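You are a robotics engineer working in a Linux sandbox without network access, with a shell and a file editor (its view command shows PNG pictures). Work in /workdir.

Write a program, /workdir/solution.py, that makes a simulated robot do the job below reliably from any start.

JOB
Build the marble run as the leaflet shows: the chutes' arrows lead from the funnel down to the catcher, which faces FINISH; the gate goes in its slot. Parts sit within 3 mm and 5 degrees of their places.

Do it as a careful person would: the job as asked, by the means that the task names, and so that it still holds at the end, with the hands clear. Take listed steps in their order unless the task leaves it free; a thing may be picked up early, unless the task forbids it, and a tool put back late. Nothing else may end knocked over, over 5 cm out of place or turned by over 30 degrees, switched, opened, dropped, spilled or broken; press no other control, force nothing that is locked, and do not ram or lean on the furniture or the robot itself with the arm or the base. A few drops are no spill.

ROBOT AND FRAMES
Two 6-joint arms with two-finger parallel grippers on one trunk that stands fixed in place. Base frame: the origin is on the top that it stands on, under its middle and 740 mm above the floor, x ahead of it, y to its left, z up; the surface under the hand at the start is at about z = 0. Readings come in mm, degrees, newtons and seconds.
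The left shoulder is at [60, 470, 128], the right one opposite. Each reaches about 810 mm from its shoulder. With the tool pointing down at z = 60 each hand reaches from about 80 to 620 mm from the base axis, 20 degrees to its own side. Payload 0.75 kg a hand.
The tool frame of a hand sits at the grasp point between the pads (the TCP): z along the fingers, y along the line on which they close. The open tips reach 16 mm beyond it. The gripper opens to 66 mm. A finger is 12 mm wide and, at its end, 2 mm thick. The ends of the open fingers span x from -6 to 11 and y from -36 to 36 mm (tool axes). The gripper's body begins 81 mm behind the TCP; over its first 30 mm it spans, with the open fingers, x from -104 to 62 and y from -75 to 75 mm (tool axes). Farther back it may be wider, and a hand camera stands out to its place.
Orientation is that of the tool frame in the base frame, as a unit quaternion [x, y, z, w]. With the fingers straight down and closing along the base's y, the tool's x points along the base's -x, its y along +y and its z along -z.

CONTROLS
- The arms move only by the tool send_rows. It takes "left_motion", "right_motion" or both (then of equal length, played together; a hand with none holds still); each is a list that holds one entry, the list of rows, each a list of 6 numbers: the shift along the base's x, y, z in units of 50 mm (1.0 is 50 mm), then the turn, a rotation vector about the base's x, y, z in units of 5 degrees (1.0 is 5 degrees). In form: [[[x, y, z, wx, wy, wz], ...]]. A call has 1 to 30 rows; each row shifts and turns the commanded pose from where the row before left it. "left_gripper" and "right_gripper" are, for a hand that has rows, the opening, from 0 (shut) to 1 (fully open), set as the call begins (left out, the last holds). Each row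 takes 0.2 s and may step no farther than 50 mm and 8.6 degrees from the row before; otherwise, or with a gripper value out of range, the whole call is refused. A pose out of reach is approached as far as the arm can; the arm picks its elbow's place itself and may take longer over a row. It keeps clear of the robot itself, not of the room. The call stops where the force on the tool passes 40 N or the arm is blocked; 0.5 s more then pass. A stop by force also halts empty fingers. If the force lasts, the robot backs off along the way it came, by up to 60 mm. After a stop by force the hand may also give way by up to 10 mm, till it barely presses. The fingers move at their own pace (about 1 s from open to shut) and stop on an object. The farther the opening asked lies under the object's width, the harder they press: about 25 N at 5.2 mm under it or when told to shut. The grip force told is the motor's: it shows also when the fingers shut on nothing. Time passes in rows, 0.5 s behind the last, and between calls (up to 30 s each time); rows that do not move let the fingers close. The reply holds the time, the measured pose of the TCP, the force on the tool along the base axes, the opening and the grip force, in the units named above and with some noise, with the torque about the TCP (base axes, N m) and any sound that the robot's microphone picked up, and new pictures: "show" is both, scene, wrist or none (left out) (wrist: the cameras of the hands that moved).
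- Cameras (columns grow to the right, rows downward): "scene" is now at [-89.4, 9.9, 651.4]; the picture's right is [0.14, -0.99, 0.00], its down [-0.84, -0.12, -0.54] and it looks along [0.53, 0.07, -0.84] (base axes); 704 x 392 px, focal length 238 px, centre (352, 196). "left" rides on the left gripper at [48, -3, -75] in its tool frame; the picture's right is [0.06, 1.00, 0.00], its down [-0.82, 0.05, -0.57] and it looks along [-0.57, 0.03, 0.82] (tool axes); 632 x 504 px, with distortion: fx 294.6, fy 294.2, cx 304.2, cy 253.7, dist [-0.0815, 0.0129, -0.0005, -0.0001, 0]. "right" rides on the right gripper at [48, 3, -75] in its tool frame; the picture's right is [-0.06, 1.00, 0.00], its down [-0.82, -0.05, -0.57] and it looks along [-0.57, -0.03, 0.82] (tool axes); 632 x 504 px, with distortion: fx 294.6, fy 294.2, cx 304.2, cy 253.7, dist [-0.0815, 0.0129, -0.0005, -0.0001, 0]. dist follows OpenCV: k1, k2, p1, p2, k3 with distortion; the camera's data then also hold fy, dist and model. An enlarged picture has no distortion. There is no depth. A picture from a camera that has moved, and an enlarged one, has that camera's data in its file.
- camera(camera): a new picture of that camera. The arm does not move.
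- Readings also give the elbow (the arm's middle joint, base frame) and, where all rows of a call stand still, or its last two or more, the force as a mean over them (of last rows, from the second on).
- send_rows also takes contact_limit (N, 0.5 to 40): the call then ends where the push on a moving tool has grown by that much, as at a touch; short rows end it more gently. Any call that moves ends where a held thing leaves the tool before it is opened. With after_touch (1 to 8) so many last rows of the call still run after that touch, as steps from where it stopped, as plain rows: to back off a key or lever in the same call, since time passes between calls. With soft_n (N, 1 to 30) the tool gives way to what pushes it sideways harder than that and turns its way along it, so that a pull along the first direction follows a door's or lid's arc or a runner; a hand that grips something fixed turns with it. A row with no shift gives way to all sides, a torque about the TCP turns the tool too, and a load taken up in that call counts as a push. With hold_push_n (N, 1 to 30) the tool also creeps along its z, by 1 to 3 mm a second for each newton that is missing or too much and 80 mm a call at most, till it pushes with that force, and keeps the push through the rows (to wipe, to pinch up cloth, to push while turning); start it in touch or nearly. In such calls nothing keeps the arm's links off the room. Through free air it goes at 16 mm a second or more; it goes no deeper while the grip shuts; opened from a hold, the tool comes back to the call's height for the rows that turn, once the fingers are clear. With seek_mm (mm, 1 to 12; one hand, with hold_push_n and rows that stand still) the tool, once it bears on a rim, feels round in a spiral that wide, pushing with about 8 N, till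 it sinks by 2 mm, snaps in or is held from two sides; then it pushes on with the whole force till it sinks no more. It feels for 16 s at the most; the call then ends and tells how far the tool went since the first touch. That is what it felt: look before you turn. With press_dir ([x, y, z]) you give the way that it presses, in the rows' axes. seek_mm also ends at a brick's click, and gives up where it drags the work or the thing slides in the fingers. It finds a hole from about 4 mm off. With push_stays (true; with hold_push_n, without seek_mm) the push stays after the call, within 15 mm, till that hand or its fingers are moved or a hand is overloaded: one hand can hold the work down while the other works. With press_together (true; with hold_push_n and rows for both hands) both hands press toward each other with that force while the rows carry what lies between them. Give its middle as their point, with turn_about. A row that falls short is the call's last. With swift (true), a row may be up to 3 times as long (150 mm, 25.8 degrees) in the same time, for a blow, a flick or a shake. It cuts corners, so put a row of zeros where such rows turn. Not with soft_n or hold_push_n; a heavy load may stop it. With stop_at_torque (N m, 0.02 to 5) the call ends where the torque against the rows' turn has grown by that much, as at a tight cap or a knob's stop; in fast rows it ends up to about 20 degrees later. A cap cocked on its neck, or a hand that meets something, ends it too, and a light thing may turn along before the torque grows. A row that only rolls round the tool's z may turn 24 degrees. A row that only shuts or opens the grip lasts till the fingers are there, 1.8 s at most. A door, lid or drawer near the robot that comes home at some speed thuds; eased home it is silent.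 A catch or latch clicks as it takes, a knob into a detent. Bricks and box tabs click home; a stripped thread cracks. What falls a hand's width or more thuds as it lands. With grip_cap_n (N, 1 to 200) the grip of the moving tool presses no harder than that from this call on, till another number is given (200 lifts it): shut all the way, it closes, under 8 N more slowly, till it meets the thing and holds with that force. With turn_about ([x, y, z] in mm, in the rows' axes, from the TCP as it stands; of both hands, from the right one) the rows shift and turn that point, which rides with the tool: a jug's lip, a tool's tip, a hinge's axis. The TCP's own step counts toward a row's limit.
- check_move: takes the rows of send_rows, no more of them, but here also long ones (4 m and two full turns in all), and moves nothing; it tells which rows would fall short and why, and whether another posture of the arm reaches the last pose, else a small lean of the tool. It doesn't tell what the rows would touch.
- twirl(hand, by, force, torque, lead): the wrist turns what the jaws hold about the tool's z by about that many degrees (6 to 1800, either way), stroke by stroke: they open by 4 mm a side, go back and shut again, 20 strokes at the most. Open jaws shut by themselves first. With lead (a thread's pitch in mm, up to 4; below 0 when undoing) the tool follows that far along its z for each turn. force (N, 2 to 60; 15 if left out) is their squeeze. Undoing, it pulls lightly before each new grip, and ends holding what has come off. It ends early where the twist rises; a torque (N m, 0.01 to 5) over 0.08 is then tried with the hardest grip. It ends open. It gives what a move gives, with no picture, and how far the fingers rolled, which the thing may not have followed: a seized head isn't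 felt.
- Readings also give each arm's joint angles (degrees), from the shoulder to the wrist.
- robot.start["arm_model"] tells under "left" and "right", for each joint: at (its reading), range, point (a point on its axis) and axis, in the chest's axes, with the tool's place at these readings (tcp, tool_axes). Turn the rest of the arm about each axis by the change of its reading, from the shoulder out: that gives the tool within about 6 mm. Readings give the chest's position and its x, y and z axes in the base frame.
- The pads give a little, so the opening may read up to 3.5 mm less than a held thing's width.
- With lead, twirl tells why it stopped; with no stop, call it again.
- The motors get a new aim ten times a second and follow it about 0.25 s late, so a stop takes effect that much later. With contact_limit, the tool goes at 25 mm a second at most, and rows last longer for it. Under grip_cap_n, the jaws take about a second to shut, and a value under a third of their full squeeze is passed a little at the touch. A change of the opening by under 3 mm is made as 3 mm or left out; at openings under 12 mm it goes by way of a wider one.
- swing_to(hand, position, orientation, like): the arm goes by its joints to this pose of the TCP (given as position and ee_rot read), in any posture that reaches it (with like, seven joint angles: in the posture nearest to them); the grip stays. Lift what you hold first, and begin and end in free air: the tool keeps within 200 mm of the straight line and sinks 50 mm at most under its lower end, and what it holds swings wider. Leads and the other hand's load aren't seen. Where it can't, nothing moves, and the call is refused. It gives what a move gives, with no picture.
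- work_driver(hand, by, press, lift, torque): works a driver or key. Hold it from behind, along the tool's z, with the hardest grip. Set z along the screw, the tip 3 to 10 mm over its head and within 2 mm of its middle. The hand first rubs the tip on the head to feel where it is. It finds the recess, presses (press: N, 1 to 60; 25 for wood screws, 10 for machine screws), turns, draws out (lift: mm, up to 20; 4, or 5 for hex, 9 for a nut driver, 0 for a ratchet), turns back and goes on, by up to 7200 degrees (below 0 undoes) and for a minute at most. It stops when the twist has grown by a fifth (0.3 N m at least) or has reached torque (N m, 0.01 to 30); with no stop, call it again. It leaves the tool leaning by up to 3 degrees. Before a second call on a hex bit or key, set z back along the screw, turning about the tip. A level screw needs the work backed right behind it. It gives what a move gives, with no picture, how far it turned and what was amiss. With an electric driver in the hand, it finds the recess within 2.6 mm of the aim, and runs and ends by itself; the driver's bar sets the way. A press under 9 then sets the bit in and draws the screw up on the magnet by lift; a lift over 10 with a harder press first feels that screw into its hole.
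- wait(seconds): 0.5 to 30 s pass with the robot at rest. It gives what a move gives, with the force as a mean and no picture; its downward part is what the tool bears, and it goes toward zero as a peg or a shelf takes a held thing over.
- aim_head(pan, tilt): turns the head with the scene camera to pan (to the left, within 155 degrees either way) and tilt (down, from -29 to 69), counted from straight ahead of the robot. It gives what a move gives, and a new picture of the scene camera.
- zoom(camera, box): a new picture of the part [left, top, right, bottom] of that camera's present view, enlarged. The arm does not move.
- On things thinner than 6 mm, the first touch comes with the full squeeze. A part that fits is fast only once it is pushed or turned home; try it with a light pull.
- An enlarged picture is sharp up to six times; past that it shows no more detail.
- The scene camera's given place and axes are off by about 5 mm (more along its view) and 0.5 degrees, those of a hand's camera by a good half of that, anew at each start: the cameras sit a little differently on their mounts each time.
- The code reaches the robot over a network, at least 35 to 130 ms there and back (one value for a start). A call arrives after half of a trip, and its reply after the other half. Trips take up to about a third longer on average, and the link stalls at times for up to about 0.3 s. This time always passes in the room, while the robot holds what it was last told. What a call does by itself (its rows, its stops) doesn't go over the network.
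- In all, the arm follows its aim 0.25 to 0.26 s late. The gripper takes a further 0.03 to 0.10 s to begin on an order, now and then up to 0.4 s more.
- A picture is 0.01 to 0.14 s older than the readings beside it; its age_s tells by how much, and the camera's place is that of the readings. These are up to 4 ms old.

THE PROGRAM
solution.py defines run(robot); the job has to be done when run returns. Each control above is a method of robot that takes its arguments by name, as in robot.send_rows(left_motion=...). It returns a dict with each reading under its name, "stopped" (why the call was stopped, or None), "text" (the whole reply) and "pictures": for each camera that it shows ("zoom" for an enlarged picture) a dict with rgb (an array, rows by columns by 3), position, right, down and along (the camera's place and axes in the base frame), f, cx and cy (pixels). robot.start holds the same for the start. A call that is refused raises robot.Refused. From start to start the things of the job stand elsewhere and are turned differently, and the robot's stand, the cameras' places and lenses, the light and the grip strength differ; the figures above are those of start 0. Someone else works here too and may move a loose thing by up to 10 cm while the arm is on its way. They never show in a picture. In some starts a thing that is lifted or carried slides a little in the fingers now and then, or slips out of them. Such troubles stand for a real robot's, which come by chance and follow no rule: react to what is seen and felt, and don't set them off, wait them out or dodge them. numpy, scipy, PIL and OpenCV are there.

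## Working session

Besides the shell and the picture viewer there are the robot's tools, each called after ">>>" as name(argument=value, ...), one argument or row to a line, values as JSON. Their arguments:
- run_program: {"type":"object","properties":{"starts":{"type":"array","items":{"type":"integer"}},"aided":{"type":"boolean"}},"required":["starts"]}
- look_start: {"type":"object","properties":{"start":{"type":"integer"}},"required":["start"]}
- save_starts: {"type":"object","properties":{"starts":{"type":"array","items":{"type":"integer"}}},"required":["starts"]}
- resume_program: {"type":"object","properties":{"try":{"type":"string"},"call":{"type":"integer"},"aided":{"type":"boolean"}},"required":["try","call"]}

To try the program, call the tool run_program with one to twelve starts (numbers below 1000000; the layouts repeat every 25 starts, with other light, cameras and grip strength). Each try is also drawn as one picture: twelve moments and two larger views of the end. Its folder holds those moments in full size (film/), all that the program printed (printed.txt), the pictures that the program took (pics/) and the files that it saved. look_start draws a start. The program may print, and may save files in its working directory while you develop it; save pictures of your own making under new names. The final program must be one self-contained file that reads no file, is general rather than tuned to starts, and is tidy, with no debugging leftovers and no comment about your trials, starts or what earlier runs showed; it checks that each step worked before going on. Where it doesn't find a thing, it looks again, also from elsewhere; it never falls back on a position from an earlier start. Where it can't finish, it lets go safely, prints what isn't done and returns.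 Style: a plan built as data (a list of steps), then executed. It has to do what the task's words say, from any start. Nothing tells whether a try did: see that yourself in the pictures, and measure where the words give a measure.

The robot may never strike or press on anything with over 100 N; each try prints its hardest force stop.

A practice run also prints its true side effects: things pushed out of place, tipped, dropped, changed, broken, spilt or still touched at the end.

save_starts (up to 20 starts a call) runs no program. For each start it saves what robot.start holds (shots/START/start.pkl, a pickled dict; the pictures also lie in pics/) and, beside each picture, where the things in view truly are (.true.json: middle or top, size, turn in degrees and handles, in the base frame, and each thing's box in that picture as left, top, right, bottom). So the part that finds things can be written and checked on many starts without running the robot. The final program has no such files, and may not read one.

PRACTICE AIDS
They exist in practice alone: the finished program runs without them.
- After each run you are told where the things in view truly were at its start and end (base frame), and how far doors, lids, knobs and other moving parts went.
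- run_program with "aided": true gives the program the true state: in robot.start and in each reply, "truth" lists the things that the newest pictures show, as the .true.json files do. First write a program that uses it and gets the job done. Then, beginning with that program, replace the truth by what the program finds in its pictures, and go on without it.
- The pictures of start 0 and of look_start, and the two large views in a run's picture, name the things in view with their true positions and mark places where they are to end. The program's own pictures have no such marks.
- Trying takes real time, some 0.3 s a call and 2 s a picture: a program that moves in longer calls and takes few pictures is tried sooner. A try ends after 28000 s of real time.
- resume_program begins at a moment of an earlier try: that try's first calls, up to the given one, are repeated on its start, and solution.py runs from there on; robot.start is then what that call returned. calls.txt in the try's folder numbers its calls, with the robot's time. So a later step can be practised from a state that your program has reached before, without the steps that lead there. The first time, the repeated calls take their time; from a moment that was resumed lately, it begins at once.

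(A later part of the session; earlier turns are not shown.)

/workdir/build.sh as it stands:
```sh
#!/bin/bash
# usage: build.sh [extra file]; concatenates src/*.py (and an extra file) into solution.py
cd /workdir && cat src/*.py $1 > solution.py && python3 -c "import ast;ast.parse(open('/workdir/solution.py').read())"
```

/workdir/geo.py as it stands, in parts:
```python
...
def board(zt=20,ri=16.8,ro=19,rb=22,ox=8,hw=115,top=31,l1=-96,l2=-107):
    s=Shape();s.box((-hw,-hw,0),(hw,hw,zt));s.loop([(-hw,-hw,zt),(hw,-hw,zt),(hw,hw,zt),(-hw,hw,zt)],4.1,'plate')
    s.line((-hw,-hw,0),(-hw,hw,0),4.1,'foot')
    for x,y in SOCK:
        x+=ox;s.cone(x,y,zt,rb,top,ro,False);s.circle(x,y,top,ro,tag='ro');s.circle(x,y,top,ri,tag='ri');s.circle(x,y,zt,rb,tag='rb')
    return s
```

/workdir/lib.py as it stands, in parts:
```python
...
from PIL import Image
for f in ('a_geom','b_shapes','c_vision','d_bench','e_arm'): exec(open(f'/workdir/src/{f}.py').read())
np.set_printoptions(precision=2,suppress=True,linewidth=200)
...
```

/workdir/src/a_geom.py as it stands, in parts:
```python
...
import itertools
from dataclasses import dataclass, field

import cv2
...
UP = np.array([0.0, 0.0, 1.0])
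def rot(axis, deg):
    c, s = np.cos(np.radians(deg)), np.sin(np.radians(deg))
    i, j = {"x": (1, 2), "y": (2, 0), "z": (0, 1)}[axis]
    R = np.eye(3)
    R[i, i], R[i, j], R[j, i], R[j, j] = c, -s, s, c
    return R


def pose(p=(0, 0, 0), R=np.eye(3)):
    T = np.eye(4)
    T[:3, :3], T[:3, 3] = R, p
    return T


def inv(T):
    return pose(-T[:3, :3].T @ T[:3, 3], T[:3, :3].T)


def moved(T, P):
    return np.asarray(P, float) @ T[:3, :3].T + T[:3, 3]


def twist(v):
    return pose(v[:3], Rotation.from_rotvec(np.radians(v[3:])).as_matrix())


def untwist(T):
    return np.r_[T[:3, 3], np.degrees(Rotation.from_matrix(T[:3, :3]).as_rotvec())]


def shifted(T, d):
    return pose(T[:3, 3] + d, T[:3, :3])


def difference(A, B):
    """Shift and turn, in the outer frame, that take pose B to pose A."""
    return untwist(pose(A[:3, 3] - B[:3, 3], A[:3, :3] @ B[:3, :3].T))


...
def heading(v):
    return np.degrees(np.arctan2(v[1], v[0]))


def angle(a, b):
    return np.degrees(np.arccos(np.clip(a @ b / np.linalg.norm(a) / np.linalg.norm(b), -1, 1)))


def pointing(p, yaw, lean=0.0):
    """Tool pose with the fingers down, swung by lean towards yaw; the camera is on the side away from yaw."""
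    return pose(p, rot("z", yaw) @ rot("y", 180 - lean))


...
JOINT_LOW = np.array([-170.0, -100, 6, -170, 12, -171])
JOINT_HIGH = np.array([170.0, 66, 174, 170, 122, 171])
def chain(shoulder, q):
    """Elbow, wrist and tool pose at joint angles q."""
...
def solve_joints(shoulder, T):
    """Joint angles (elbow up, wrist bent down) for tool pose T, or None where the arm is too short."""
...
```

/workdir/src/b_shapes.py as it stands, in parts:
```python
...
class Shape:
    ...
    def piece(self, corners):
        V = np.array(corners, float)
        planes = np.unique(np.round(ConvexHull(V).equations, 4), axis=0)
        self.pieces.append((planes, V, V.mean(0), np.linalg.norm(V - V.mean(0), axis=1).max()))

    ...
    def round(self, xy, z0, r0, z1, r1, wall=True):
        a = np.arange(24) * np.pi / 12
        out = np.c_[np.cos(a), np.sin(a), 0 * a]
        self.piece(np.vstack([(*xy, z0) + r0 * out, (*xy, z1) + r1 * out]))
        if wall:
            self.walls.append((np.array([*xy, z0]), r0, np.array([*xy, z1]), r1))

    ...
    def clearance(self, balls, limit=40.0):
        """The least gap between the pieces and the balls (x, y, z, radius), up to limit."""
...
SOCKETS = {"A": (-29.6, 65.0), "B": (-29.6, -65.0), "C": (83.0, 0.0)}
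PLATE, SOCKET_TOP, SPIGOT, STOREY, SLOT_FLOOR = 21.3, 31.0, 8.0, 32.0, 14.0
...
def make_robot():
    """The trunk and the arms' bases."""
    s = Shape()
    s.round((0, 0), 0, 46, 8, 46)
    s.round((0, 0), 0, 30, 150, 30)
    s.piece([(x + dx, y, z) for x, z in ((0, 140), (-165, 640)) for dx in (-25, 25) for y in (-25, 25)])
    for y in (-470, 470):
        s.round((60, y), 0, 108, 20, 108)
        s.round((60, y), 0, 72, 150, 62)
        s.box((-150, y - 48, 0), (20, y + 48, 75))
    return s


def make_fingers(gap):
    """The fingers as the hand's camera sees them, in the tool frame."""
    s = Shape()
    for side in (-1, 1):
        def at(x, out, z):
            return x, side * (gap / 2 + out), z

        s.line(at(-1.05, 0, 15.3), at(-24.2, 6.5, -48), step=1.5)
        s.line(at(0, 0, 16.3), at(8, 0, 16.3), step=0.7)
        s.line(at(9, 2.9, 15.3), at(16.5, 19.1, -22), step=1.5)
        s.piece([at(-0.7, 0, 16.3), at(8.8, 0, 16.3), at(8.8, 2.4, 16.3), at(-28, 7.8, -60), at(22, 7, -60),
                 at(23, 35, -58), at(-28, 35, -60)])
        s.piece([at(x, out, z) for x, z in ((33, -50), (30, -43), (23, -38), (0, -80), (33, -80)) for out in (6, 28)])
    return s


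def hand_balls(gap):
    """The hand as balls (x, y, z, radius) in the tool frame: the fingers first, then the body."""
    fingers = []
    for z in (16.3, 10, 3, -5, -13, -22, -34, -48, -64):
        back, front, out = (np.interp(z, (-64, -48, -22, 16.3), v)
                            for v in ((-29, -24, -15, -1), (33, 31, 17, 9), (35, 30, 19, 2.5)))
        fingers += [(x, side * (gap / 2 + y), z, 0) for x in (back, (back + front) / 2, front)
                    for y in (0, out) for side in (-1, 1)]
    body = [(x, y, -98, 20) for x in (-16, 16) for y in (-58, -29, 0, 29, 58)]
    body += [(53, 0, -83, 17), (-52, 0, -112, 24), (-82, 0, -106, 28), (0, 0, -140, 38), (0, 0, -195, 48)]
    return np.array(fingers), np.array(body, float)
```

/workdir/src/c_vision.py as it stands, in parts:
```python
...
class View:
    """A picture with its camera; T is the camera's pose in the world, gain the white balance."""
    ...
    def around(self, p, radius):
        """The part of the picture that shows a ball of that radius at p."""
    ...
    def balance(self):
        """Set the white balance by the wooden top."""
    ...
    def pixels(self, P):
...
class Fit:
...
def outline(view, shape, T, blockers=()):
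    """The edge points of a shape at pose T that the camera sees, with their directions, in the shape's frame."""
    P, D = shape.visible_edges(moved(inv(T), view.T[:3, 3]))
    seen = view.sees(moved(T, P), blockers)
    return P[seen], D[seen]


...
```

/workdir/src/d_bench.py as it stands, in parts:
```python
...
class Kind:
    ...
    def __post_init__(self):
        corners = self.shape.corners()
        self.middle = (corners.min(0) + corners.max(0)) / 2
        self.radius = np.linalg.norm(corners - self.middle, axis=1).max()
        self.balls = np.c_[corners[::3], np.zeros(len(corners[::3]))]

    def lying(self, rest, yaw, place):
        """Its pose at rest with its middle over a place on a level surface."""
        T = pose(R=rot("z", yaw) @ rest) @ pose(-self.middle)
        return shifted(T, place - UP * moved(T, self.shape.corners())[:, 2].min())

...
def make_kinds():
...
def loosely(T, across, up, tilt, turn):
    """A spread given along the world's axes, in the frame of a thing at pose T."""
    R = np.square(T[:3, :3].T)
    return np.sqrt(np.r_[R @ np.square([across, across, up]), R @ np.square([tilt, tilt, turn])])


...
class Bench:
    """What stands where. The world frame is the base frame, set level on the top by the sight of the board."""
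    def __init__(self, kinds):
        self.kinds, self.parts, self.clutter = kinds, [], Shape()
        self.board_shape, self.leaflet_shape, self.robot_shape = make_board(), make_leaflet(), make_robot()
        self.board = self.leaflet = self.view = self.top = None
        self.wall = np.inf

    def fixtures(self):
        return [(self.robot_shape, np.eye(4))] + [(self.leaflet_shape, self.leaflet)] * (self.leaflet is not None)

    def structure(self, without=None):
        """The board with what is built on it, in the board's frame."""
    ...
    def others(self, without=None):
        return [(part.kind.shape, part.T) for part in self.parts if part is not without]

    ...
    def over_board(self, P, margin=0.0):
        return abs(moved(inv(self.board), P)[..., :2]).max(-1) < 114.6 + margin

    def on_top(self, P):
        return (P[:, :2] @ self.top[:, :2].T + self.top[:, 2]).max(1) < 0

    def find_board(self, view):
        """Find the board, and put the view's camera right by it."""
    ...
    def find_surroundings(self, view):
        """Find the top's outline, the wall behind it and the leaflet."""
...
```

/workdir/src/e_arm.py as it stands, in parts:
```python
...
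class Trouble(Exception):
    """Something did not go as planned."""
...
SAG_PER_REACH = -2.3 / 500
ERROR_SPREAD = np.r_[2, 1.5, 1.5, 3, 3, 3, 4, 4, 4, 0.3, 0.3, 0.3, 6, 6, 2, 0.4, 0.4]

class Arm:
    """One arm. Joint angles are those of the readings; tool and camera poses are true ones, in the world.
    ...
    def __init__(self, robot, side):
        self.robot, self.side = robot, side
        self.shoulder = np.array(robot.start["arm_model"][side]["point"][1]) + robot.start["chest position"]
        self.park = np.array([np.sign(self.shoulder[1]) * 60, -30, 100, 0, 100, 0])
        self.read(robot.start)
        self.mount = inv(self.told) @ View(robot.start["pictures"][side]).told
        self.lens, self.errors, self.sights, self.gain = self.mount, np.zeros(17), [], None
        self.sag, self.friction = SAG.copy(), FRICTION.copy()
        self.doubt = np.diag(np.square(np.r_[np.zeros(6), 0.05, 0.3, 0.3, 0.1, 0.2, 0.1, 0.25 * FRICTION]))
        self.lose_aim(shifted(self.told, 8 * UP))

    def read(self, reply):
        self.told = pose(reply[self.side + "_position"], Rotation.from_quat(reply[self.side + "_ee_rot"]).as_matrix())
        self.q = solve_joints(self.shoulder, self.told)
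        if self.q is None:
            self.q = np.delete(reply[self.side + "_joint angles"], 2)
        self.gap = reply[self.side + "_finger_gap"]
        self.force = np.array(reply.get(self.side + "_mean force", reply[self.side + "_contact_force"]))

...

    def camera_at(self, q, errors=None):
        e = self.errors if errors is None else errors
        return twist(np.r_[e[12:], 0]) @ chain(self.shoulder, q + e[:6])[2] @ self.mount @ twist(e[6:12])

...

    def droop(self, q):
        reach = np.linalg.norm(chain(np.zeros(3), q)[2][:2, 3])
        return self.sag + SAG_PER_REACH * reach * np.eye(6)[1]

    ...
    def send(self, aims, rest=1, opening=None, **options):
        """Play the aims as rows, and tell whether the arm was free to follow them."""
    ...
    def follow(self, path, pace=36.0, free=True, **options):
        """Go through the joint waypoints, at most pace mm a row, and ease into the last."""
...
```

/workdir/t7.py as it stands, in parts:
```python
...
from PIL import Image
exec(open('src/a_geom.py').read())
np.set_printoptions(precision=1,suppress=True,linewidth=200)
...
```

View /workdir/pics/m1.png

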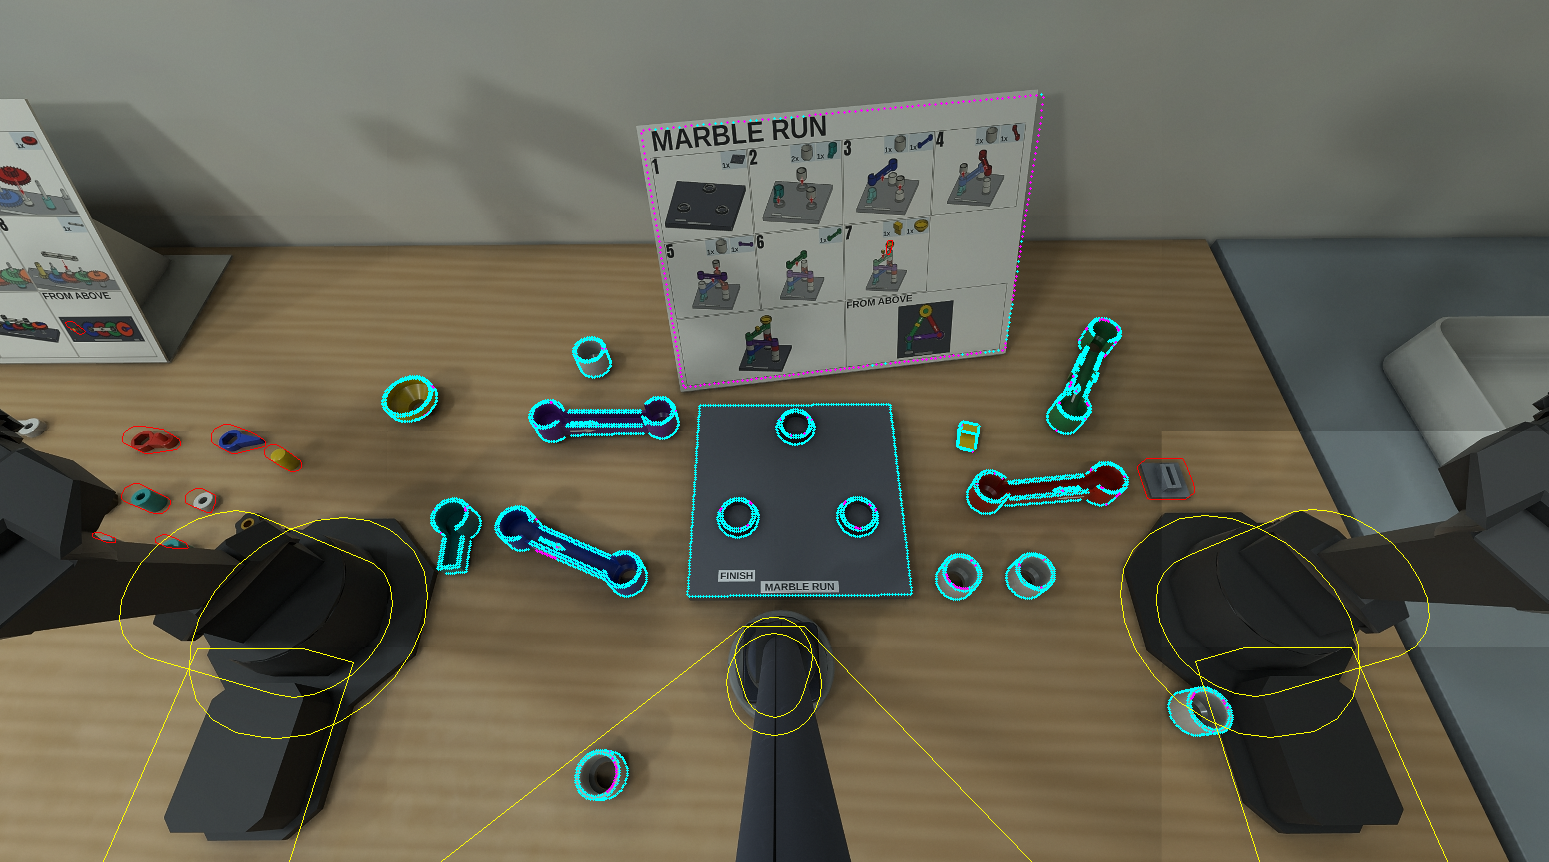

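```bash
cd /workdir && python3 - <<'E'
s=open('src/e_arm.py').read()
s=s.replace('''        self.lens, self.errors, self.sights, self.gain = self.mount, np.zeros(17), [], None
''','''        self.sights, self.gain, self.held, self.hold, self.reply = [], np.ones(3), None, None, robot.start
        self.adopt(np.zeros(17), self.mount)
''')
a=s.index('    def camera_at(');b=s.index('    def droop(')
s=s[:a]+'''    def adopt(self, errors, lens):
        """errors: of the joints (6), the camera's mount (6) and the base (5); lens: the camera in the tool frame."""
        self.errors, self.lens = errors, lens
        self.base, self.flange = twist(np.r_[errors[12:], 0]), self.mount @ twist(errors[6:12]) @ inv(lens)
        self.from_world, self.from_tool = inv(self.base), inv(self.flange)

    def tool_at(self, q):
        return self.base @ chain(self.shoulder, q + self.errors[:6])[2] @ self.flange

    @property
    def tool(self):
        return self.tool_at(self.q)

    def joints_for(self, T, margin=0.0):
        q = solve_joints(self.shoulder, self.from_world @ T @ self.from_tool)
        if q is None:
            return None
        q -= self.errors[:6]
        return q if (JOINT_LOW + margin < q).all() and (q < JOINT_HIGH - margin).all() else None

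    def balls(self, q, gap):
        """The fingers, and the hand's body with the forearm, as balls in the world."""
        elbow, wrist, _ = chain(self.shoulder, q)
        forearm = [(*(wrist + t * (elbow - wrist)), 38) for t in (0.2, 0.4, 0.6)]
        fingers, body = (np.c_[moved(self.tool_at(q), b[:, :3]), b[:, 3]] for b in hand_balls(round(gap)))
        return fingers, np.vstack([body, forearm])

    def look(self):
        self.send([], show="wrist")
        view = View(self.reply["pictures"][self.side], self.gain)
        view.T, view.blockers = self.tool @ self.lens, [(make_fingers(round(self.gap)), self.tool)]
        return view

    def learn_errors(self, view, believed, fit):
        """Take in one more sight: a thing that stands at the believed pose was fitted in the view."""
        information = np.linalg.inv(np.linalg.inv(fit.information + 1e-4 * np.eye(6)) + np.diag([0.2] * 3 + [0.01] * 3))
        values, vectors = np.linalg.eigh(information)
        sight = self.q, inv(view.T) @ fit.T, inv(believed), (vectors * np.sqrt(values)).T
        self.sights = self.sights[:8] + self.sights[8:][-15:] + [sight]

        def residuals(e):
            base, mount = twist(np.r_[e[12:], 0]), self.mount @ twist(e[6:12])
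            return np.concatenate([W @ untwist(back @ base @ chain(self.shoulder, q + e[:6])[2] @ mount @ seen)
                                   for q, seen, back, W in self.sights] + [e / ERROR_SPREAD])

        self.adopt(least_squares(residuals, self.errors, loss="soft_l1", f_scale=2, max_nfev=10).x, self.lens)

'''+s[b:]
s=s.replace("ERROR_SPREAD = np.r_[2, 1.5, 1.5, 3, 3, 3, 4, 4, 4, 0.3, 0.3, 0.3, 6, 6, 2, 0.4, 0.4]","ERROR_SPREAD = np.r_[2, 1, 1, 2.5, 2.5, 2.5, 4, 4, 4, 0.3, 0.3, 0.3, 10, 10, 2, 0.3, 0.3]")
s=s.replace("            self.q = np.delete(reply[self.side + \"_joint angles\"], 2)\n","            mirror = -np.sign(self.shoulder[1])\n            self.q = np.delete(reply[self.side + \"_joint angles\"], 2) * [mirror, 1, 1, mirror, 1, mirror]\n")
s+='''
    def reach(self, *poses, **options):
        """Go through tool poses that lie close together."""
        path = [self.joints_for(T) for T in poses]
        if any(q is None for q in path) or abs(np.diff([self.q] + path, axis=0)).max() > 60:
            raise Trouble("out of reach")
        return self.follow(path, **options)

    def relax(self):
        """Stop pressing on whatever the hand touches."""
        self.lead = np.zeros(6)
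        return self.send([chain(self.shoulder, self.q + self.droop(self.q))[2]])

    def set_fingers(self, opening):
        for _ in range(4):
            before = self.gap
            self.send([], rest=4, opening=opening)
            if abs(self.gap - before) < 0.4 or opening > 0 and abs(self.gap - opening) < 1.5:
                break

'''
open('src/e_arm.py','w').write(s)
s=open('src/b_shapes.py').read()
s=s.replace('def make_fingers(gap):','@cache\ndef make_fingers(gap):').replace('def hand_balls(gap):','@cache\ndef hand_balls(gap):')
s=s.replace('''    s.piece([(x + dx, y, z) for x, z in ((0, 140), (-165, 640)) for dx in (-25, 25) for y in (-25, 25)])''','''    s.piece([(x + dx, y, z) for x, z in ((0, 110), (-150, 540)) for dx in (-22, 22) for y in (-20, 20)])''')
open('src/b_shapes.py','w').write(s)
g=open('src/a_geom.py').read().replace('from dataclasses import dataclass, field','from dataclasses import dataclass\nfrom functools import cache');open('src/a_geom.py','w').write(g)
s=open('src/d_bench.py').read()
s=s.replace('''        corners = self.shape.corners()
        self.middle''','''        self.grips = [grip for grip in self.grips if self.shape.clearance(placed(grip.T, np.vstack(hand_balls(grip.opening)))) > 2]
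        corners = self.shape.corners()
        self.middle''')
s=s.replace("        self.balls = np.c_[corners[::3], np.zeros(len(corners[::3]))]\n","        self.balls = np.c_[corners[::3], np.zeros(len(corners[::3]))]\n        self.feet = corners[corners[:, 2] < 0.1]\n")
s=s.replace('return [(self.robot_shape, np.eye(4))] +','return [(self.robot_shape, self.base)] +').replace("        self.wall = np.inf\n","        self.base, self.wall = np.eye(4), np.inf\n")
open('src/d_bench.py','w').write(s)
g=open('src/a_geom.py').read().replace('''def twist(v):''','''def placed(T, balls):
    return np.c_[moved(T, balls[:, :3]), balls[:, 3]]


def twist(v):''');open('src/a_geom.py','w').write(g)
s=open('src/e_arm.py').read().replace("(np.c_[moved(self.tool_at(q), b[:, :3]), b[:, 3]] for b in hand_balls(round(gap)))","(placed(self.tool_at(q), balls) for balls in hand_balls(round(gap)))");open('src/e_arm.py','w').write(s)
E
cat > src/f_plan.py <<'E'

# ---------------------------------------------------------------- choosing grips and paths

HOVER = 48.0


@dataclass
class Stance:
    """How a hand stands at a part: the part's pose as the grip counts it, and the joint angles there and above."""
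    T: np.ndarray
    q: np.ndarray
    hover: np.ndarray
    cost: float


@dataclass
class Move:
    """One pick and place; it is final where it ends in the marble run rather than on the top."""
    part: Part
    arm: Arm
    grip: Grip
    take: Stance
    put: Stance
    final: bool
    cost: float


def short_of(value, wanted, unit):
    return (max(wanted - value, 0) / unit) ** 2


def awkwardness(q):
    return (short_of(q[2], 50, 20) + short_of(q[4], 35, 12) + short_of(-q[4], -110, 8) + (q[3] / 70) ** 2
            + short_of(-abs(q[5]), -135, 20) + (q[5] / 250) ** 2)


class Planner:
    def __init__(self, bench, arms):
        self.bench, self.arms, self.failures = bench, arms, []

    def crowding(self, arm, q, opening, obstacles):
        fingers, body = arm.balls(q, opening)
        floor = np.where(self.bench.over_board(fingers[:, :3]), PLATE, 0)
        near = fingers[fingers[:, 2] - floor > 8]
        tips = obstacles.clearance(near if floor.any() and len(near) < len(fingers) else fingers, 12)
        bulk = min(obstacles.clearance(body, 25), 2 * (body[:, 2] - body[:, 3]).min())
        if (fingers[:, 2] - floor).min() < 0.5 or tips < 1 or bulk < 3:
            return np.inf
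        clutter = self.bench.clutter.clearance(np.vstack([fingers, body]), 8)
        return short_of(tips, 12, 4) + short_of(bulk, 25, 8) + short_of(clutter, 8, 5)

    def stance(self, arm, kind, T, grip, obstacles, limit=np.inf):
        """The best way for an arm to take that grip on a part at pose T, if there is one that costs under limit."""
        reachable = []
        for twin in kind.twins:
            tool = T @ twin @ grip.T
            q = arm.joints_for(tool, 3) if tool[2, 2] < -0.45 and abs(tool[2, 1]) < 0.3 else None
            hover = None if q is None else arm.joints_for(shifted(tool, HOVER * UP), 1)
            if hover is not None and abs(hover - q).max() < 35:
                failed = sum(who is arm and np.linalg.norm(difference(tool, where)) < 25 for who, where in self.failures)
                cost = (awkwardness(q) + awkwardness(hover)) / 2 + 40 * tool[2, 1] ** 2 + 4 * failed
                reachable.append(Stance(T @ twin, q, hover, cost))
        best = None
        for stance in sorted(reachable, key=lambda s: s.cost):
            if stance.cost < limit:
                stance.cost += self.crowding(arm, stance.q, grip.opening, obstacles)
                if stance.cost < limit:
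                    best, limit = stance, stance.cost
        return best

    def stances(self, kind, T, obstacles):
        found = {(arm, grip): self.stance(arm, kind, T, grip, obstacles) for arm in self.arms for grip in kind.grips}
        return {key: stance for key, stance in found.items() if stance}

    def cheapest(self, kind, T, obstacles, partners, limit):
        """Of the arms and grips that serve at the other end, the one best at pose T too: (cost, arm, grip, stance)."""
        best = None
        for (arm, grip), other in sorted(partners.items(), key=lambda item: item[1].cost + item[0][1].oddness):
            sunk = other.cost + grip.oddness
            stance = self.stance(arm, kind, T, grip, obstacles, limit - sunk) if sunk < limit else None
            if stance:
                limit = sunk + stance.cost
                best = limit, arm, grip, stance
        return best

    def free_places(self, kind, rest, obstacles, count):
        """Poses in which a part can be set down on a clear patch of the top, with what their tightness costs."""
        rng, bench, yaws = np.random.default_rng(len(self.failures)), self.bench, np.arange(0, 360, 15)
        T0 = kind.lying(rest, 0, np.zeros(3))
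        for _ in range(20 * count):
            place = rng.uniform(40, 560), np.clip(rng.normal(0, 170), -450, 450), 0
            T = pose(place, rot("z", rng.choice(yaws))) @ T0
            balls = placed(T, kind.balls)
            gap = min(obstacles.clearance(balls, 35), bench.clutter.clearance(balls, 35))
            if gap > 12 and not bench.over_board(balls[:, :3], 12).any() and bench.on_top(balls[:, :3]).all():
                yield T, short_of(gap, 35, 15)
                count -= 1
                if not count:
                    return

    def by_way_of_the_top(self, part, takes, puts, obstacles, limit):
        """The first of two moves, which sets the part down for the other hand or for another grip."""
        kind, best = part.kind, None
        for T, cost in self.free_places(kind, kind.rests[0], obstacles, 260):
            second = self.cheapest(kind, T, obstacles, puts, limit - cost)
            first = second and self.cheapest(kind, T, obstacles, takes, limit - cost - second[0])
            if first:
                limit, (_, arm, grip, stance) = cost + first[0] + second[0], first
                best = Move(part, arm, grip, takes[arm, grip], stance, False, limit + 7)
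        return best

    def towards_upright(self, part, takes, obstacles):
        """A move that leaves a part nearer to its usual way up, or else just elsewhere."""
        kind = part.kind
        for rest in kind.rests:
            options = [(found[0] + cost, *found[1:]) for T, cost in self.free_places(kind, rest, obstacles, 60)
                       if (found := self.cheapest(kind, T, obstacles, takes, np.inf))]
            if options:
                cost, arm, grip, stance = min(options, key=lambda option: option[0])
                return Move(part, arm, grip, takes[arm, grip], stance, False, cost + 30)
        return None

    def move(self, part, goal):
        """The next move that brings a part towards its goal, or None."""
        obstacles = self.bench.obstacles(without=part)
        takes, puts = (self.stances(part.kind, T, obstacles) for T in (part.T, goal))
        if not takes or not puts:
            return None
        moves = [Move(part, arm, grip, take, puts[arm, grip], True, take.cost + puts[arm, grip].cost + grip.oddness)
                 for (arm, grip), take in takes.items() if (arm, grip) in puts]
        best = min(moves, key=lambda move: move.cost, default=None)
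        limit = best.cost - 7 if best else np.inf
        if limit > min(s.cost for s in takes.values()) + min(s.cost for s in puts.values()):
            best = self.by_way_of_the_top(part, takes, puts, obstacles, limit) or best
        return best or self.towards_upright(part, takes, obstacles)

    def gap_at(self, arm, q, obstacles):
        balls = np.vstack(arm.balls(q, arm.gap))
        if arm.held:
            balls = np.vstack([balls, placed(arm.tool_at(q) @ arm.hold, arm.held.kind.balls)])
        return min(obstacles.clearance(balls, 30), self.bench.clutter.clearance(balls, 30), (balls[:, 2] - balls[:, 3]).min())

    def raised(self, arm, q):
        """Joint angles higher and higher above q, drawn in where the arm is too short, and the tucked posture."""
        T, steps = arm.tool_at(q), [[]]
        inward = (arm.shoulder - T[:3, 3]) * [1, 1, 0] / np.linalg.norm((arm.shoulder - T[:3, 3])[:2])
        for rise in (30, 70, 120, 180):
            for pull in (0, 0.3, 0.7, 1.2, -0.3, -0.7):
                up = arm.joints_for(shifted(T, rise * (UP + pull * inward)), 1)
                if up is not None and abs(up - q).max() < 60:
                    steps.append([up])
                    break
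        return steps + [steps[-1] + [np.r_[q[0], arm.park[1:5], q[5]]]]

    def path(self, arm, goal):
        """Joint waypoints to the goal that keep clear of everything, no higher than need be."""
        obstacles = self.bench.obstacles(without=arm.held)
        ends = [self.gap_at(arm, q, obstacles) for q in (arm.q, goal)]
        pairs = itertools.product(enumerate(self.raised(arm, arm.q)), enumerate(self.raised(arm, goal)))
        best, widest = None, -np.inf
        for (_, leaving), (_, coming) in sorted(pairs, key=lambda pair: pair[0][0] + pair[1][0]):
            path, least = [arm.q, *leaving, *coming[::-1], goal], np.inf
            for a, b in zip(path, path[1:]):
                for q in np.linspace(a, b, int(abs(b - a) @ [8, 8, 7, 3, 3, 1.5] / 22) + 2)[1:]:
                    if least > widest:
                        wanted = min(24, *[gap - 2 + 0.25 * np.linalg.norm((arm.tool_at(q) - arm.tool_at(end))[:2, 3])
                                           for gap, end in zip(ends, (arm.q, goal))])
                        least = min(least, self.gap_at(arm, q, obstacles) - wanted)
            if least >= 0:
                return path[1:]
            if least > widest:
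                best, widest = path[1:], least
        if widest < -16:
            raise Trouble("no clear path")
        return best

    def viewpoints(self, arm, count):
        """Postures, unlike each other, from which the hand's camera sees the board."""
        rng, obstacles, found = np.random.default_rng(0), self.bench.obstacles(), []
        middle = self.bench.board[:3, 3] + PLATE * UP
        for _ in range(2500):
            R = (rot("z", heading(middle - arm.shoulder)) @ rot("x", rng.uniform(-22, 22))
                 @ pointing(middle, 0, rng.uniform(-10, 40))[:3, :3] @ rot("z", rng.uniform(-140, 140)))
            eye = middle - R @ [-0.4, 0, 0.92] * rng.uniform(200, 280)
            q = arm.joints_for(pose(eye - R @ arm.lens[:3, 3], R), 8)
            if q is not None and q[2] > 40 and arm.tool_at(q)[2, 3] > 130 and self.gap_at(arm, q, obstacles) >= 30:
                found.append(q)
                if len(found) == 150:
                    break
        chosen = [min(found, key=awkwardness)] if found else []
        while len(chosen) < min(count, len(found)):
            chosen.append(max(found, key=lambda q: min(np.linalg.norm((q - c) * [2, 1, 1, 1, 1, 0.5]) for c in chosen)))
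        return chosen[:1] + sorted(chosen[1:], key=lambda q: q[5])

E
cat > src/g_build.py <<'E'

# ---------------------------------------------------------------- the job

@dataclass(frozen=True)
class Step:
    """A part, its storey, and its socket or the sockets that it runs from and to; rise is above the storey's floor."""
    kind: str
    storey: int
    sockets: str
    rise: float = 0.0
    entry: float = SPIGOT

    def goal(self):
        """The part's pose in the board's frame. What stands on one socket faces FINISH, at the board's -x edge."""
        ends = np.array([SOCKETS[name] for name in self.sockets])
        yaw = heading(ends[-1] - ends[0]) if len(ends) > 1 else 180
        return pose((*ends.mean(0), SOCKET_TOP - SPIGOT + STOREY * self.storey + self.rise), rot("z", yaw))

    def __str__(self):
        return f"{self.kind} on {' to '.join(self.sockets)}, storey {self.storey}"


# Socket A is the one by FINISH, B the one beside it, and C the far one.
PLAN = [
    Step("catcher", 0, "A"), Step("column", 0, "B"), Step("column", 0, "C"),
    Step("blue chute", 1, "CA"), Step("column", 1, "B"),
    Step("red chute", 2, "BC"), Step("column", 2, "A"),
    Step("purple chute", 3, "AB"), Step("column", 3, "C"),
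    Step("green chute", 4, "CA"),
    Step("gate", 4, "CA", rise=SLOT_FLOOR, entry=13.0), Step("funnel", 5, "C"),
]


class Builder:
    def __init__(self, robot):
        self.robot, self.bench = robot, Bench(make_kinds())
        self.arms = [Arm(robot, side) for side in ("left", "right")]
        self.planner, self.done = Planner(self.bench, self.arms), {}

    # ---- getting about

    def travel(self, arm, goal):
        if not arm.follow(self.planner.path(arm, goal)):
            raise Trouble(f"the {arm.side} arm was stopped on its way")

    def park(self, arm):
        if abs(arm.q - arm.park).max() > 4:
            self.travel(arm, arm.park)

    def clear_the_view(self):
        """From the starting postures, draw the hands up and swing them aside."""
        for arm in self.arms:
            arm.follow([np.r_[arm.q[0], arm.park[1:5], arm.q[5]], arm.park])

    # ---- looking

    def scene(self, pan=0, tilt=60):
        """A sharp picture of the whole view of the scene camera, put together from enlarged tiles."""
        height, width = self.robot.aim_head(pan=pan, tilt=tilt)["pictures"]["scene"]["rgb"].shape[:2]
        w, h = width // 4, height // 4
        tiles = [[self.robot.zoom(camera="scene", box=[i * w, j * h, (i + 1) * w, (j + 1) * h])["pictures"]["zoom"]
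                  for i in range(4)] for j in range(4)]
        view = View({**tiles[0][0], "rgb": np.vstack([np.hstack([tile["rgb"] for tile in row]) for row in tiles])})
        view.balance()
        return view

    def wanted(self):
        names = [step.kind for step in PLAN if step not in self.done]
        return {name: names.count(name) for name in self.bench.kinds if name in names}

    def survey(self):
        bench = self.bench
        for pan, tilt in ((0, 60), (-15, 52), (15, 66)):
            view = self.scene(pan, tilt)
            if bench.find_board(view):
                if bench.leaflet is None:
                    bench.find_surroundings(view)
                bench.survey(view, self.wanted())
                return
        raise Trouble("the board is not to be seen")

    def calibrate(self, arm):
        """Learn, from sights of the board and of the fingers, where the hand truly is for given readings."""
        bench, spread = self.bench, np.array([22, 22, 8, 3, 3, 3])
        for q in self.planner.viewpoints(arm, 8):
            self.travel(arm, q)
            view = arm.look()
            if not arm.sights:
                view.balance()
                arm.gain = view.gain
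            fit = Fit(bench.board)
            for shrink in (1, 0.5, 0.25):
                if fit.match < 0.8:
                    fit = max(fit, locate(view, bench.board_shape, fit.T, shrink * spread / (1 + len(arm.sights)), bench.others()),
                              key=lambda f: f.match)
            if fit.match > 0.6:
                arm.learn_errors(view, bench.board, fit)
        if len(arm.sights) < 4:
            raise Trouble(f"the {arm.side} camera does not find the board")
        self.travel(arm, np.r_[arm.q[0], 10, 75, 0, 90, 0] if False else arm.q)
        for opening in (66, 36):
            arm.set_fingers(opening)
            view = arm.look()
            fingers, view.blockers = make_fingers(round(arm.gap, 1)), []
            fit = locate(view, fingers, arm.tool, np.array([3, 3, 3, 0.3, 0.3, 0.3]) / (1 if opening == 66 else 2))
            if fit.match > 0.6:
                arm.adopt(arm.errors, inv(fit.T) @ view.T)
        self.park(arm)

    def sight(self, view, part, T, spread, blockers):
        """The part's pose in a view of a hand's camera, if it is within about spread of T."""
        local = view.around(moved(T, part.kind.middle), part.kind.radius + 3 * spread[:3].max() + 6)
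        fit = locate(local, part.kind.shape, T, spread, blockers, part.kind.colour)
        return fit.T if likeness(local, part.kind, fit, view.blockers) > 0.5 else None

    def check_hold(self, arm, grip, view):
        """See how the part sits in the fingers now."""
        if arm.gap < grip.width - 8:
            arm.held = None
            raise Trouble("nothing is in the fingers")
        for spread in ((1.5, 1.5, 1.5, 2, 2, 2), (5, 3, 5, 8, 8, 8)):
            T = self.sight(view, arm.held, arm.tool @ arm.hold, np.array(spread), ())
            if T is not None:
                arm.hold = inv(arm.tool) @ T
                return
        raise Trouble(f"the {arm.held.kind.name} sits askew in the fingers")

    def sight_structure(self, arm, view, blockers, without=None):
        """The board's pose, with all that is built on it, in a view of a hand's camera."""
        shape = self.bench.structure(without)
        for spread in (1, 3):
            fit = locate(view, shape, self.bench.board, spread * np.array([1.5, 1.5, 1.5, 0.3, 0.3, 0.3]), blockers)
            if fit.match > 0.55 and fit.count > 40:
                return fit
        raise Trouble("the marble run is not where it was")

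    # ---- handling

    def take(self, move):
        arm, part, grip, T = move.arm, move.part, move.grip, move.take.T
        for other in self.arms:
            if other is not arm:
                self.park(other)
        arm.set_fingers(grip.opening)
        self.travel(arm, move.take.hover)
        for height, across, turn in ((HOVER - 12, 5, 3), (0, 1.5, 1.5), (0, 1.5, 1.5), (0, 1.5, 1.5), (None, 0, 0)):
            if height is None:
                break
            T = self.sight(arm.look(), part, T, loosely(T, across, 1.5, 0.5, turn), self.bench.others(part))
            if T is None:
                raise Trouble(f"the {part.kind.name} is not where it was")
            off = untwist(inv(arm.tool) @ T @ grip.T)
            if not height and np.linalg.norm(off[:3]) < 2.2:
                break
            if not arm.reach(shifted(T @ grip.T, height * UP), pace=12):
                raise Trouble("the hand was stopped on its way down")
        arm.set_fingers(0)
        arm.held, arm.hold, part.seated = part, inv(grip.T), False
        arm.relax()
        if not arm.reach(shifted(arm.tool, (HOVER - 8) * UP), pace=12):
            raise Trouble("the hand was stopped on its way up")
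        self.check_hold(arm, grip, arm.look())

    def let_go(self, arm, grip):
        arm.relax()
        arm.held.T, arm.held = arm.tool @ arm.hold, None
        arm.set_fingers(grip.opening)
        arm.reach(shifted(arm.tool, (HOVER - 8) * UP), pace=12)

    def set_down(self, move):
        arm = move.arm
        self.travel(arm, move.put.hover)
        self.check_hold(arm, move.grip, arm.look())
        tool = move.put.T @ inv(arm.hold)
        arm.reach(shifted(tool, 12 * UP), pace=12)
        arm.reach(shifted(tool, -3 * UP), pace=5, free=False)
        self.let_go(arm, move.grip)

    def line_up(self, move, step):
        """Bring the held part just over its place; returns that place as the hand's camera sees it."""
        arm, kind = move.arm, move.part.kind
        goal = inv(self.bench.board) @ move.put.T
        for turn, height in enumerate((16, 5, 4.5, 4, 4, 4, 4, 4, 4)):
            view = arm.look()
            self.check_hold(arm, move.grip, view)
            T = arm.tool @ arm.hold
            fit = self.sight_structure(arm, view, [(kind.shape, T)] + [(p.kind.shape, p.T) for p in self.bench.parts if not p.seated and p is not move.part], move.part)
            target = fit.T @ goal
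            miss = moved(T, kind.feet) - moved(target, kind.feet)
            if turn > 1 and np.linalg.norm(miss[:, :2], axis=1).max() < 0.5 + 0.1 * turn and miss[:, 2].max() < step.entry + 8:
                break
            if not arm.reach(shifted(target, (step.entry + height) * UP) @ inv(arm.hold), pace=10):
                raise Trouble("the hand was stopped over the marble run")
        return target

    def seat(self, move, step):
        arm = move.arm
        self.travel(arm, move.put.hover)
        for attempt in range(4):
            target = self.line_up(move, step)
            tool = target @ inv(arm.hold)
            arm.reach(shifted(tool, (step.entry - 3) * UP), shifted(tool, -4 * UP), pace=4, free=False)
            if (arm.tool - tool)[2, 3] < step.entry - 3:
                arm.reach(shifted(tool, -15 * UP), pace=6, free=False)
                if (arm.tool - tool)[2, 3] < 2.5:
                    break
            arm.reach(shifted(tool, (step.entry + 12) * UP), pace=10)
        else:
            raise Trouble(f"the {step.kind} does not go in")
        self.let_go(arm, move.grip)
        part, view = move.part, arm.look()
        fit = self.sight_structure(arm, view, [(part.kind.shape, part.T)], part)
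        goal = inv(self.bench.board) @ move.put.T
        T = self.sight(view, part, fit.T @ goal, np.array([2, 2, 3, 2, 2, 3]), [(self.bench.structure(part), fit.T)])
        if T is None:
            raise Trouble(f"the {step.kind} is not in its place")
        off = untwist(inv(fit.T @ goal) @ T)
        if np.linalg.norm(off[:3]) > 2.2 or np.linalg.norm(off[3:]) > 4:
            part.T = self.bench.board @ inv(fit.T) @ T
            return
        part.T, part.seated, self.done[step] = move.put.T, True, part

    def next_move(self, step):
        goal = self.bench.board @ step.goal()
        parts = [part for part in self.bench.parts if part.kind.name == step.kind and not part.seated]
        later = [self.bench.board @ s.goal() for s in PLAN if s.kind == step.kind and s not in self.done]

        def strain(part, T):
            shoulder = min((arm.shoulder for arm in self.arms), key=lambda p: np.linalg.norm(p - part.middle))
            return np.linalg.norm((T[:3, 3] - shoulder)[:2]) ** 3

        def left_over(part):
            rest = [other for other in parts if other is not part]
            return min(sum(map(strain, (part, *order), later)) for order in itertools.permutations(rest))

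        best = None
        for part in sorted(parts, key=left_over):
            move = self.planner.move(part, goal)
            if move and (best is None or move.cost < best.cost - 5):
                best = move
            if best and best.cost < 6:
                break
        if best is None:
            raise Trouble(f"no {step.kind} within reach")
        return best

    def carry_out(self, step):
        for _ in range(10):
            move = self.next_move(step)
            self.take(move)
            self.seat(move, step) if move.final else self.set_down(move)
            if step in self.done:
                return


def run(robot):
    builder = Builder(robot)
    builder.clear_the_view()
    builder.survey()
    for arm in builder.arms:
        builder.calibrate(arm)
    builder.bench.base = pose(np.mean([arm.base[:3, 3] for arm in builder.arms], axis=0))
    for step in PLAN:
        builder.carry_out(step)
    for arm in builder.arms:
        builder.park(arm)
E
cat > devlog.py <<'E'


# ======== development logging (not part of the final program)
import pickle as _pk, time as _time, traceback as _tb
np.set_printoptions(precision=1, suppress=True, linewidth=200)
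_D = dict(fits=[], tiles=[]); _S = dict(n=0, robot=None, t=_time.time(), clock=0)
def _p(*a): print(f"[{_S['n']:3d} {_S['clock']:4.0f}s]", *a)
class _Robot:
    def __init__(s, r): s._r = r; s.start = r.start; s.Refused = r.Refused
    def __getattr__(s, k):
        f = getattr(s._r, k)
        def g(**kw):
            r = f(**kw); _S['n'] += 1; _S['clock'] = r.get('clock', _S['clock']); _S['last'] = r
            if r.get('stopped') or any('out of reach' in x for x in r): _p('  STOP', r.get('stopped'), [(x, r[x]) for x in r if 'out of reach' in x])
            snd = [(x, r[x]) for x in r if 'sound' in x or 'hear' in x]
            if snd: _p('  SOUND', snd)
            return r
        return g
def _wrap(cls, name, after=None, before=None):
    f = getattr(cls, name)
    def g(s, *a, **k):
        if before: before(s, *a, **k)
        t = _time.process_time(); r = f(s, *a, **k)
        if after: after(s, r, _time.process_time() - t, *a, **k)
        return r
    setattr(cls, name, g)
_locate = locate
def locate(view, shape, guess, spread, blockers=(), colour=None):
    fit = _locate(view, shape, guess, spread, blockers, colour)
    if view.dist.any():
        P, D = outline(view, shape, fit.T, blockers)
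        _D['fits'].append(dict(n=_S['n'], colour=colour, match=fit.match, count=fit.count, off=untwist(inv(guess) @ fit.T), uv=(view.pixels(moved(fit.T, P)) - view.centre).astype(np.float32)))
        _S['fit'] = fit
        if VERBOSE: _p('    fit', colour, f'{fit.match:.2f}', fit.count, untwist(inv(guess) @ fit.T))
    return fit
_likeness = likeness
def likeness(view, kind, fit, blockers=()):
    v = _likeness(view, kind, fit, blockers)
    if view.dist.any() and v < 0.65: _p('    low likeness', kind.name, f'{v:.2f} match {fit.match:.2f} n {fit.count}')
    return v
VERBOSE = False
def _surv(s, r, t):
    b = s.bench; _p('survey', f'{t:.0f}s', 'board', untwist(b.board)[[0, 1, 5]], 'leaflet', None if b.leaflet is None else untwist(b.leaflet)[[0, 1, 5]], 'wall', round(b.wall), '|', *[f"{p.kind.name.split()[0]}({p.middle[0]:.0f},{p.middle[1]:.0f},{p.middle[2]:.0f}{'' if p.T[2,2]>.95 else ' t%.0f'%angle(p.T[:3,2],UP)})" for p in b.parts if not p.seated])
_wrap(Builder, 'survey', _surv)
def _sc(s, r, t, *a): _D['tiles'].append((_S['n'], r.told, r.f, r.centre))
_wrap(Builder, 'scene', _sc)
_wrap(Builder, 'calibrate', lambda s, r, t, arm: _p('calibrated', arm.side, len(arm.sights), f'{t:.0f}s', arm.errors, 'lens', untwist(inv(arm.mount) @ arm.lens)))
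def _mv(s, m, t, step):
    lean = lambda st: angle(-(st.T @ m.grip.T)[:3, 2], UP)
    _p('MOVE', step, m.arm.side, 'final' if m.final else f'stage {untwist(m.put.T)[[0,1]]}', f'from {m.part.middle[:2]} cost {m.cost:.1f} ({m.take.cost:.1f},{m.put.cost:.1f}) lean {lean(m.take):.0f},{lean(m.put):.0f} plan {t:.1f}s')
_wrap(Builder, 'next_move', _mv)
_wrap(Builder, 'take', lambda s, r, t, m: _p('  taken gap', m.arm.gap, 'hold', untwist(m.grip.T @ m.arm.hold)))
def _lu(s, target, t, m, step):
    T = m.arm.tool @ m.arm.hold; _S['target'] = target
    _p('  lined up', difference(T, target), 'hold', untwist(m.grip.T @ m.arm.hold), 'target-belief', difference(target, m.put.T), f"match {_S['fit'].match:.2f}")
_wrap(Builder, 'line_up', _lu)
def _re(arm, r, t, *poses, **k):
    if k.get('free') is False and arm.held is not None: _p('    pressed', difference(arm.tool, poses[-1])[:3], 'vs target', difference(arm.tool @ arm.hold, _S['target']) if 'target' in _S else '', 'F', arm.force)
_wrap(Arm, 'reach', _re)
_wrap(Builder, 'set_down', None, lambda s, m: _S.pop('target', None))
_wrap(Builder, 'seat', lambda s, r, t, m, step: _p('  seated' if step in s.done else '  NOT SEATED', _D['fits'][-1]['off'], f"{_D['fits'][-1]['match']:.2f}"))
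_init = Trouble.__init__
def _tr(s, *a): Exception.__init__(s, *a); _p('  TROUBLE', *a)
Trouble.__init__ = _tr
_run = run
def run(robot):
    try: _run(_Robot(robot))
    except Exception: _tb.print_exc(file=__import__('sys').stdout)
    _p('end; real', round(_time.time() - _S['t']), 'cpu', round(_time.process_time()))
    _pk.dump(_D, open('log.pkl', 'wb'))
E
sed -i "s/'d_bench','e_arm')/'d_bench','e_arm','f_plan','g_build')/" lib.py
sed -i 's/^VERBOSE = False/VERBOSE = True/' devlog.py
./build.sh devlog.py && python3 -c "
from lib import *
K=make_kinds();print({k:len(v.grips) for k,v in K.items()})"
```

```text
{'funnel': 7, 'catcher': 116, 'column': 20, 'gate': 12, 'blue chute': 14, 'red chute': 14, 'purple chute': 14, 'green chute': 18}
```

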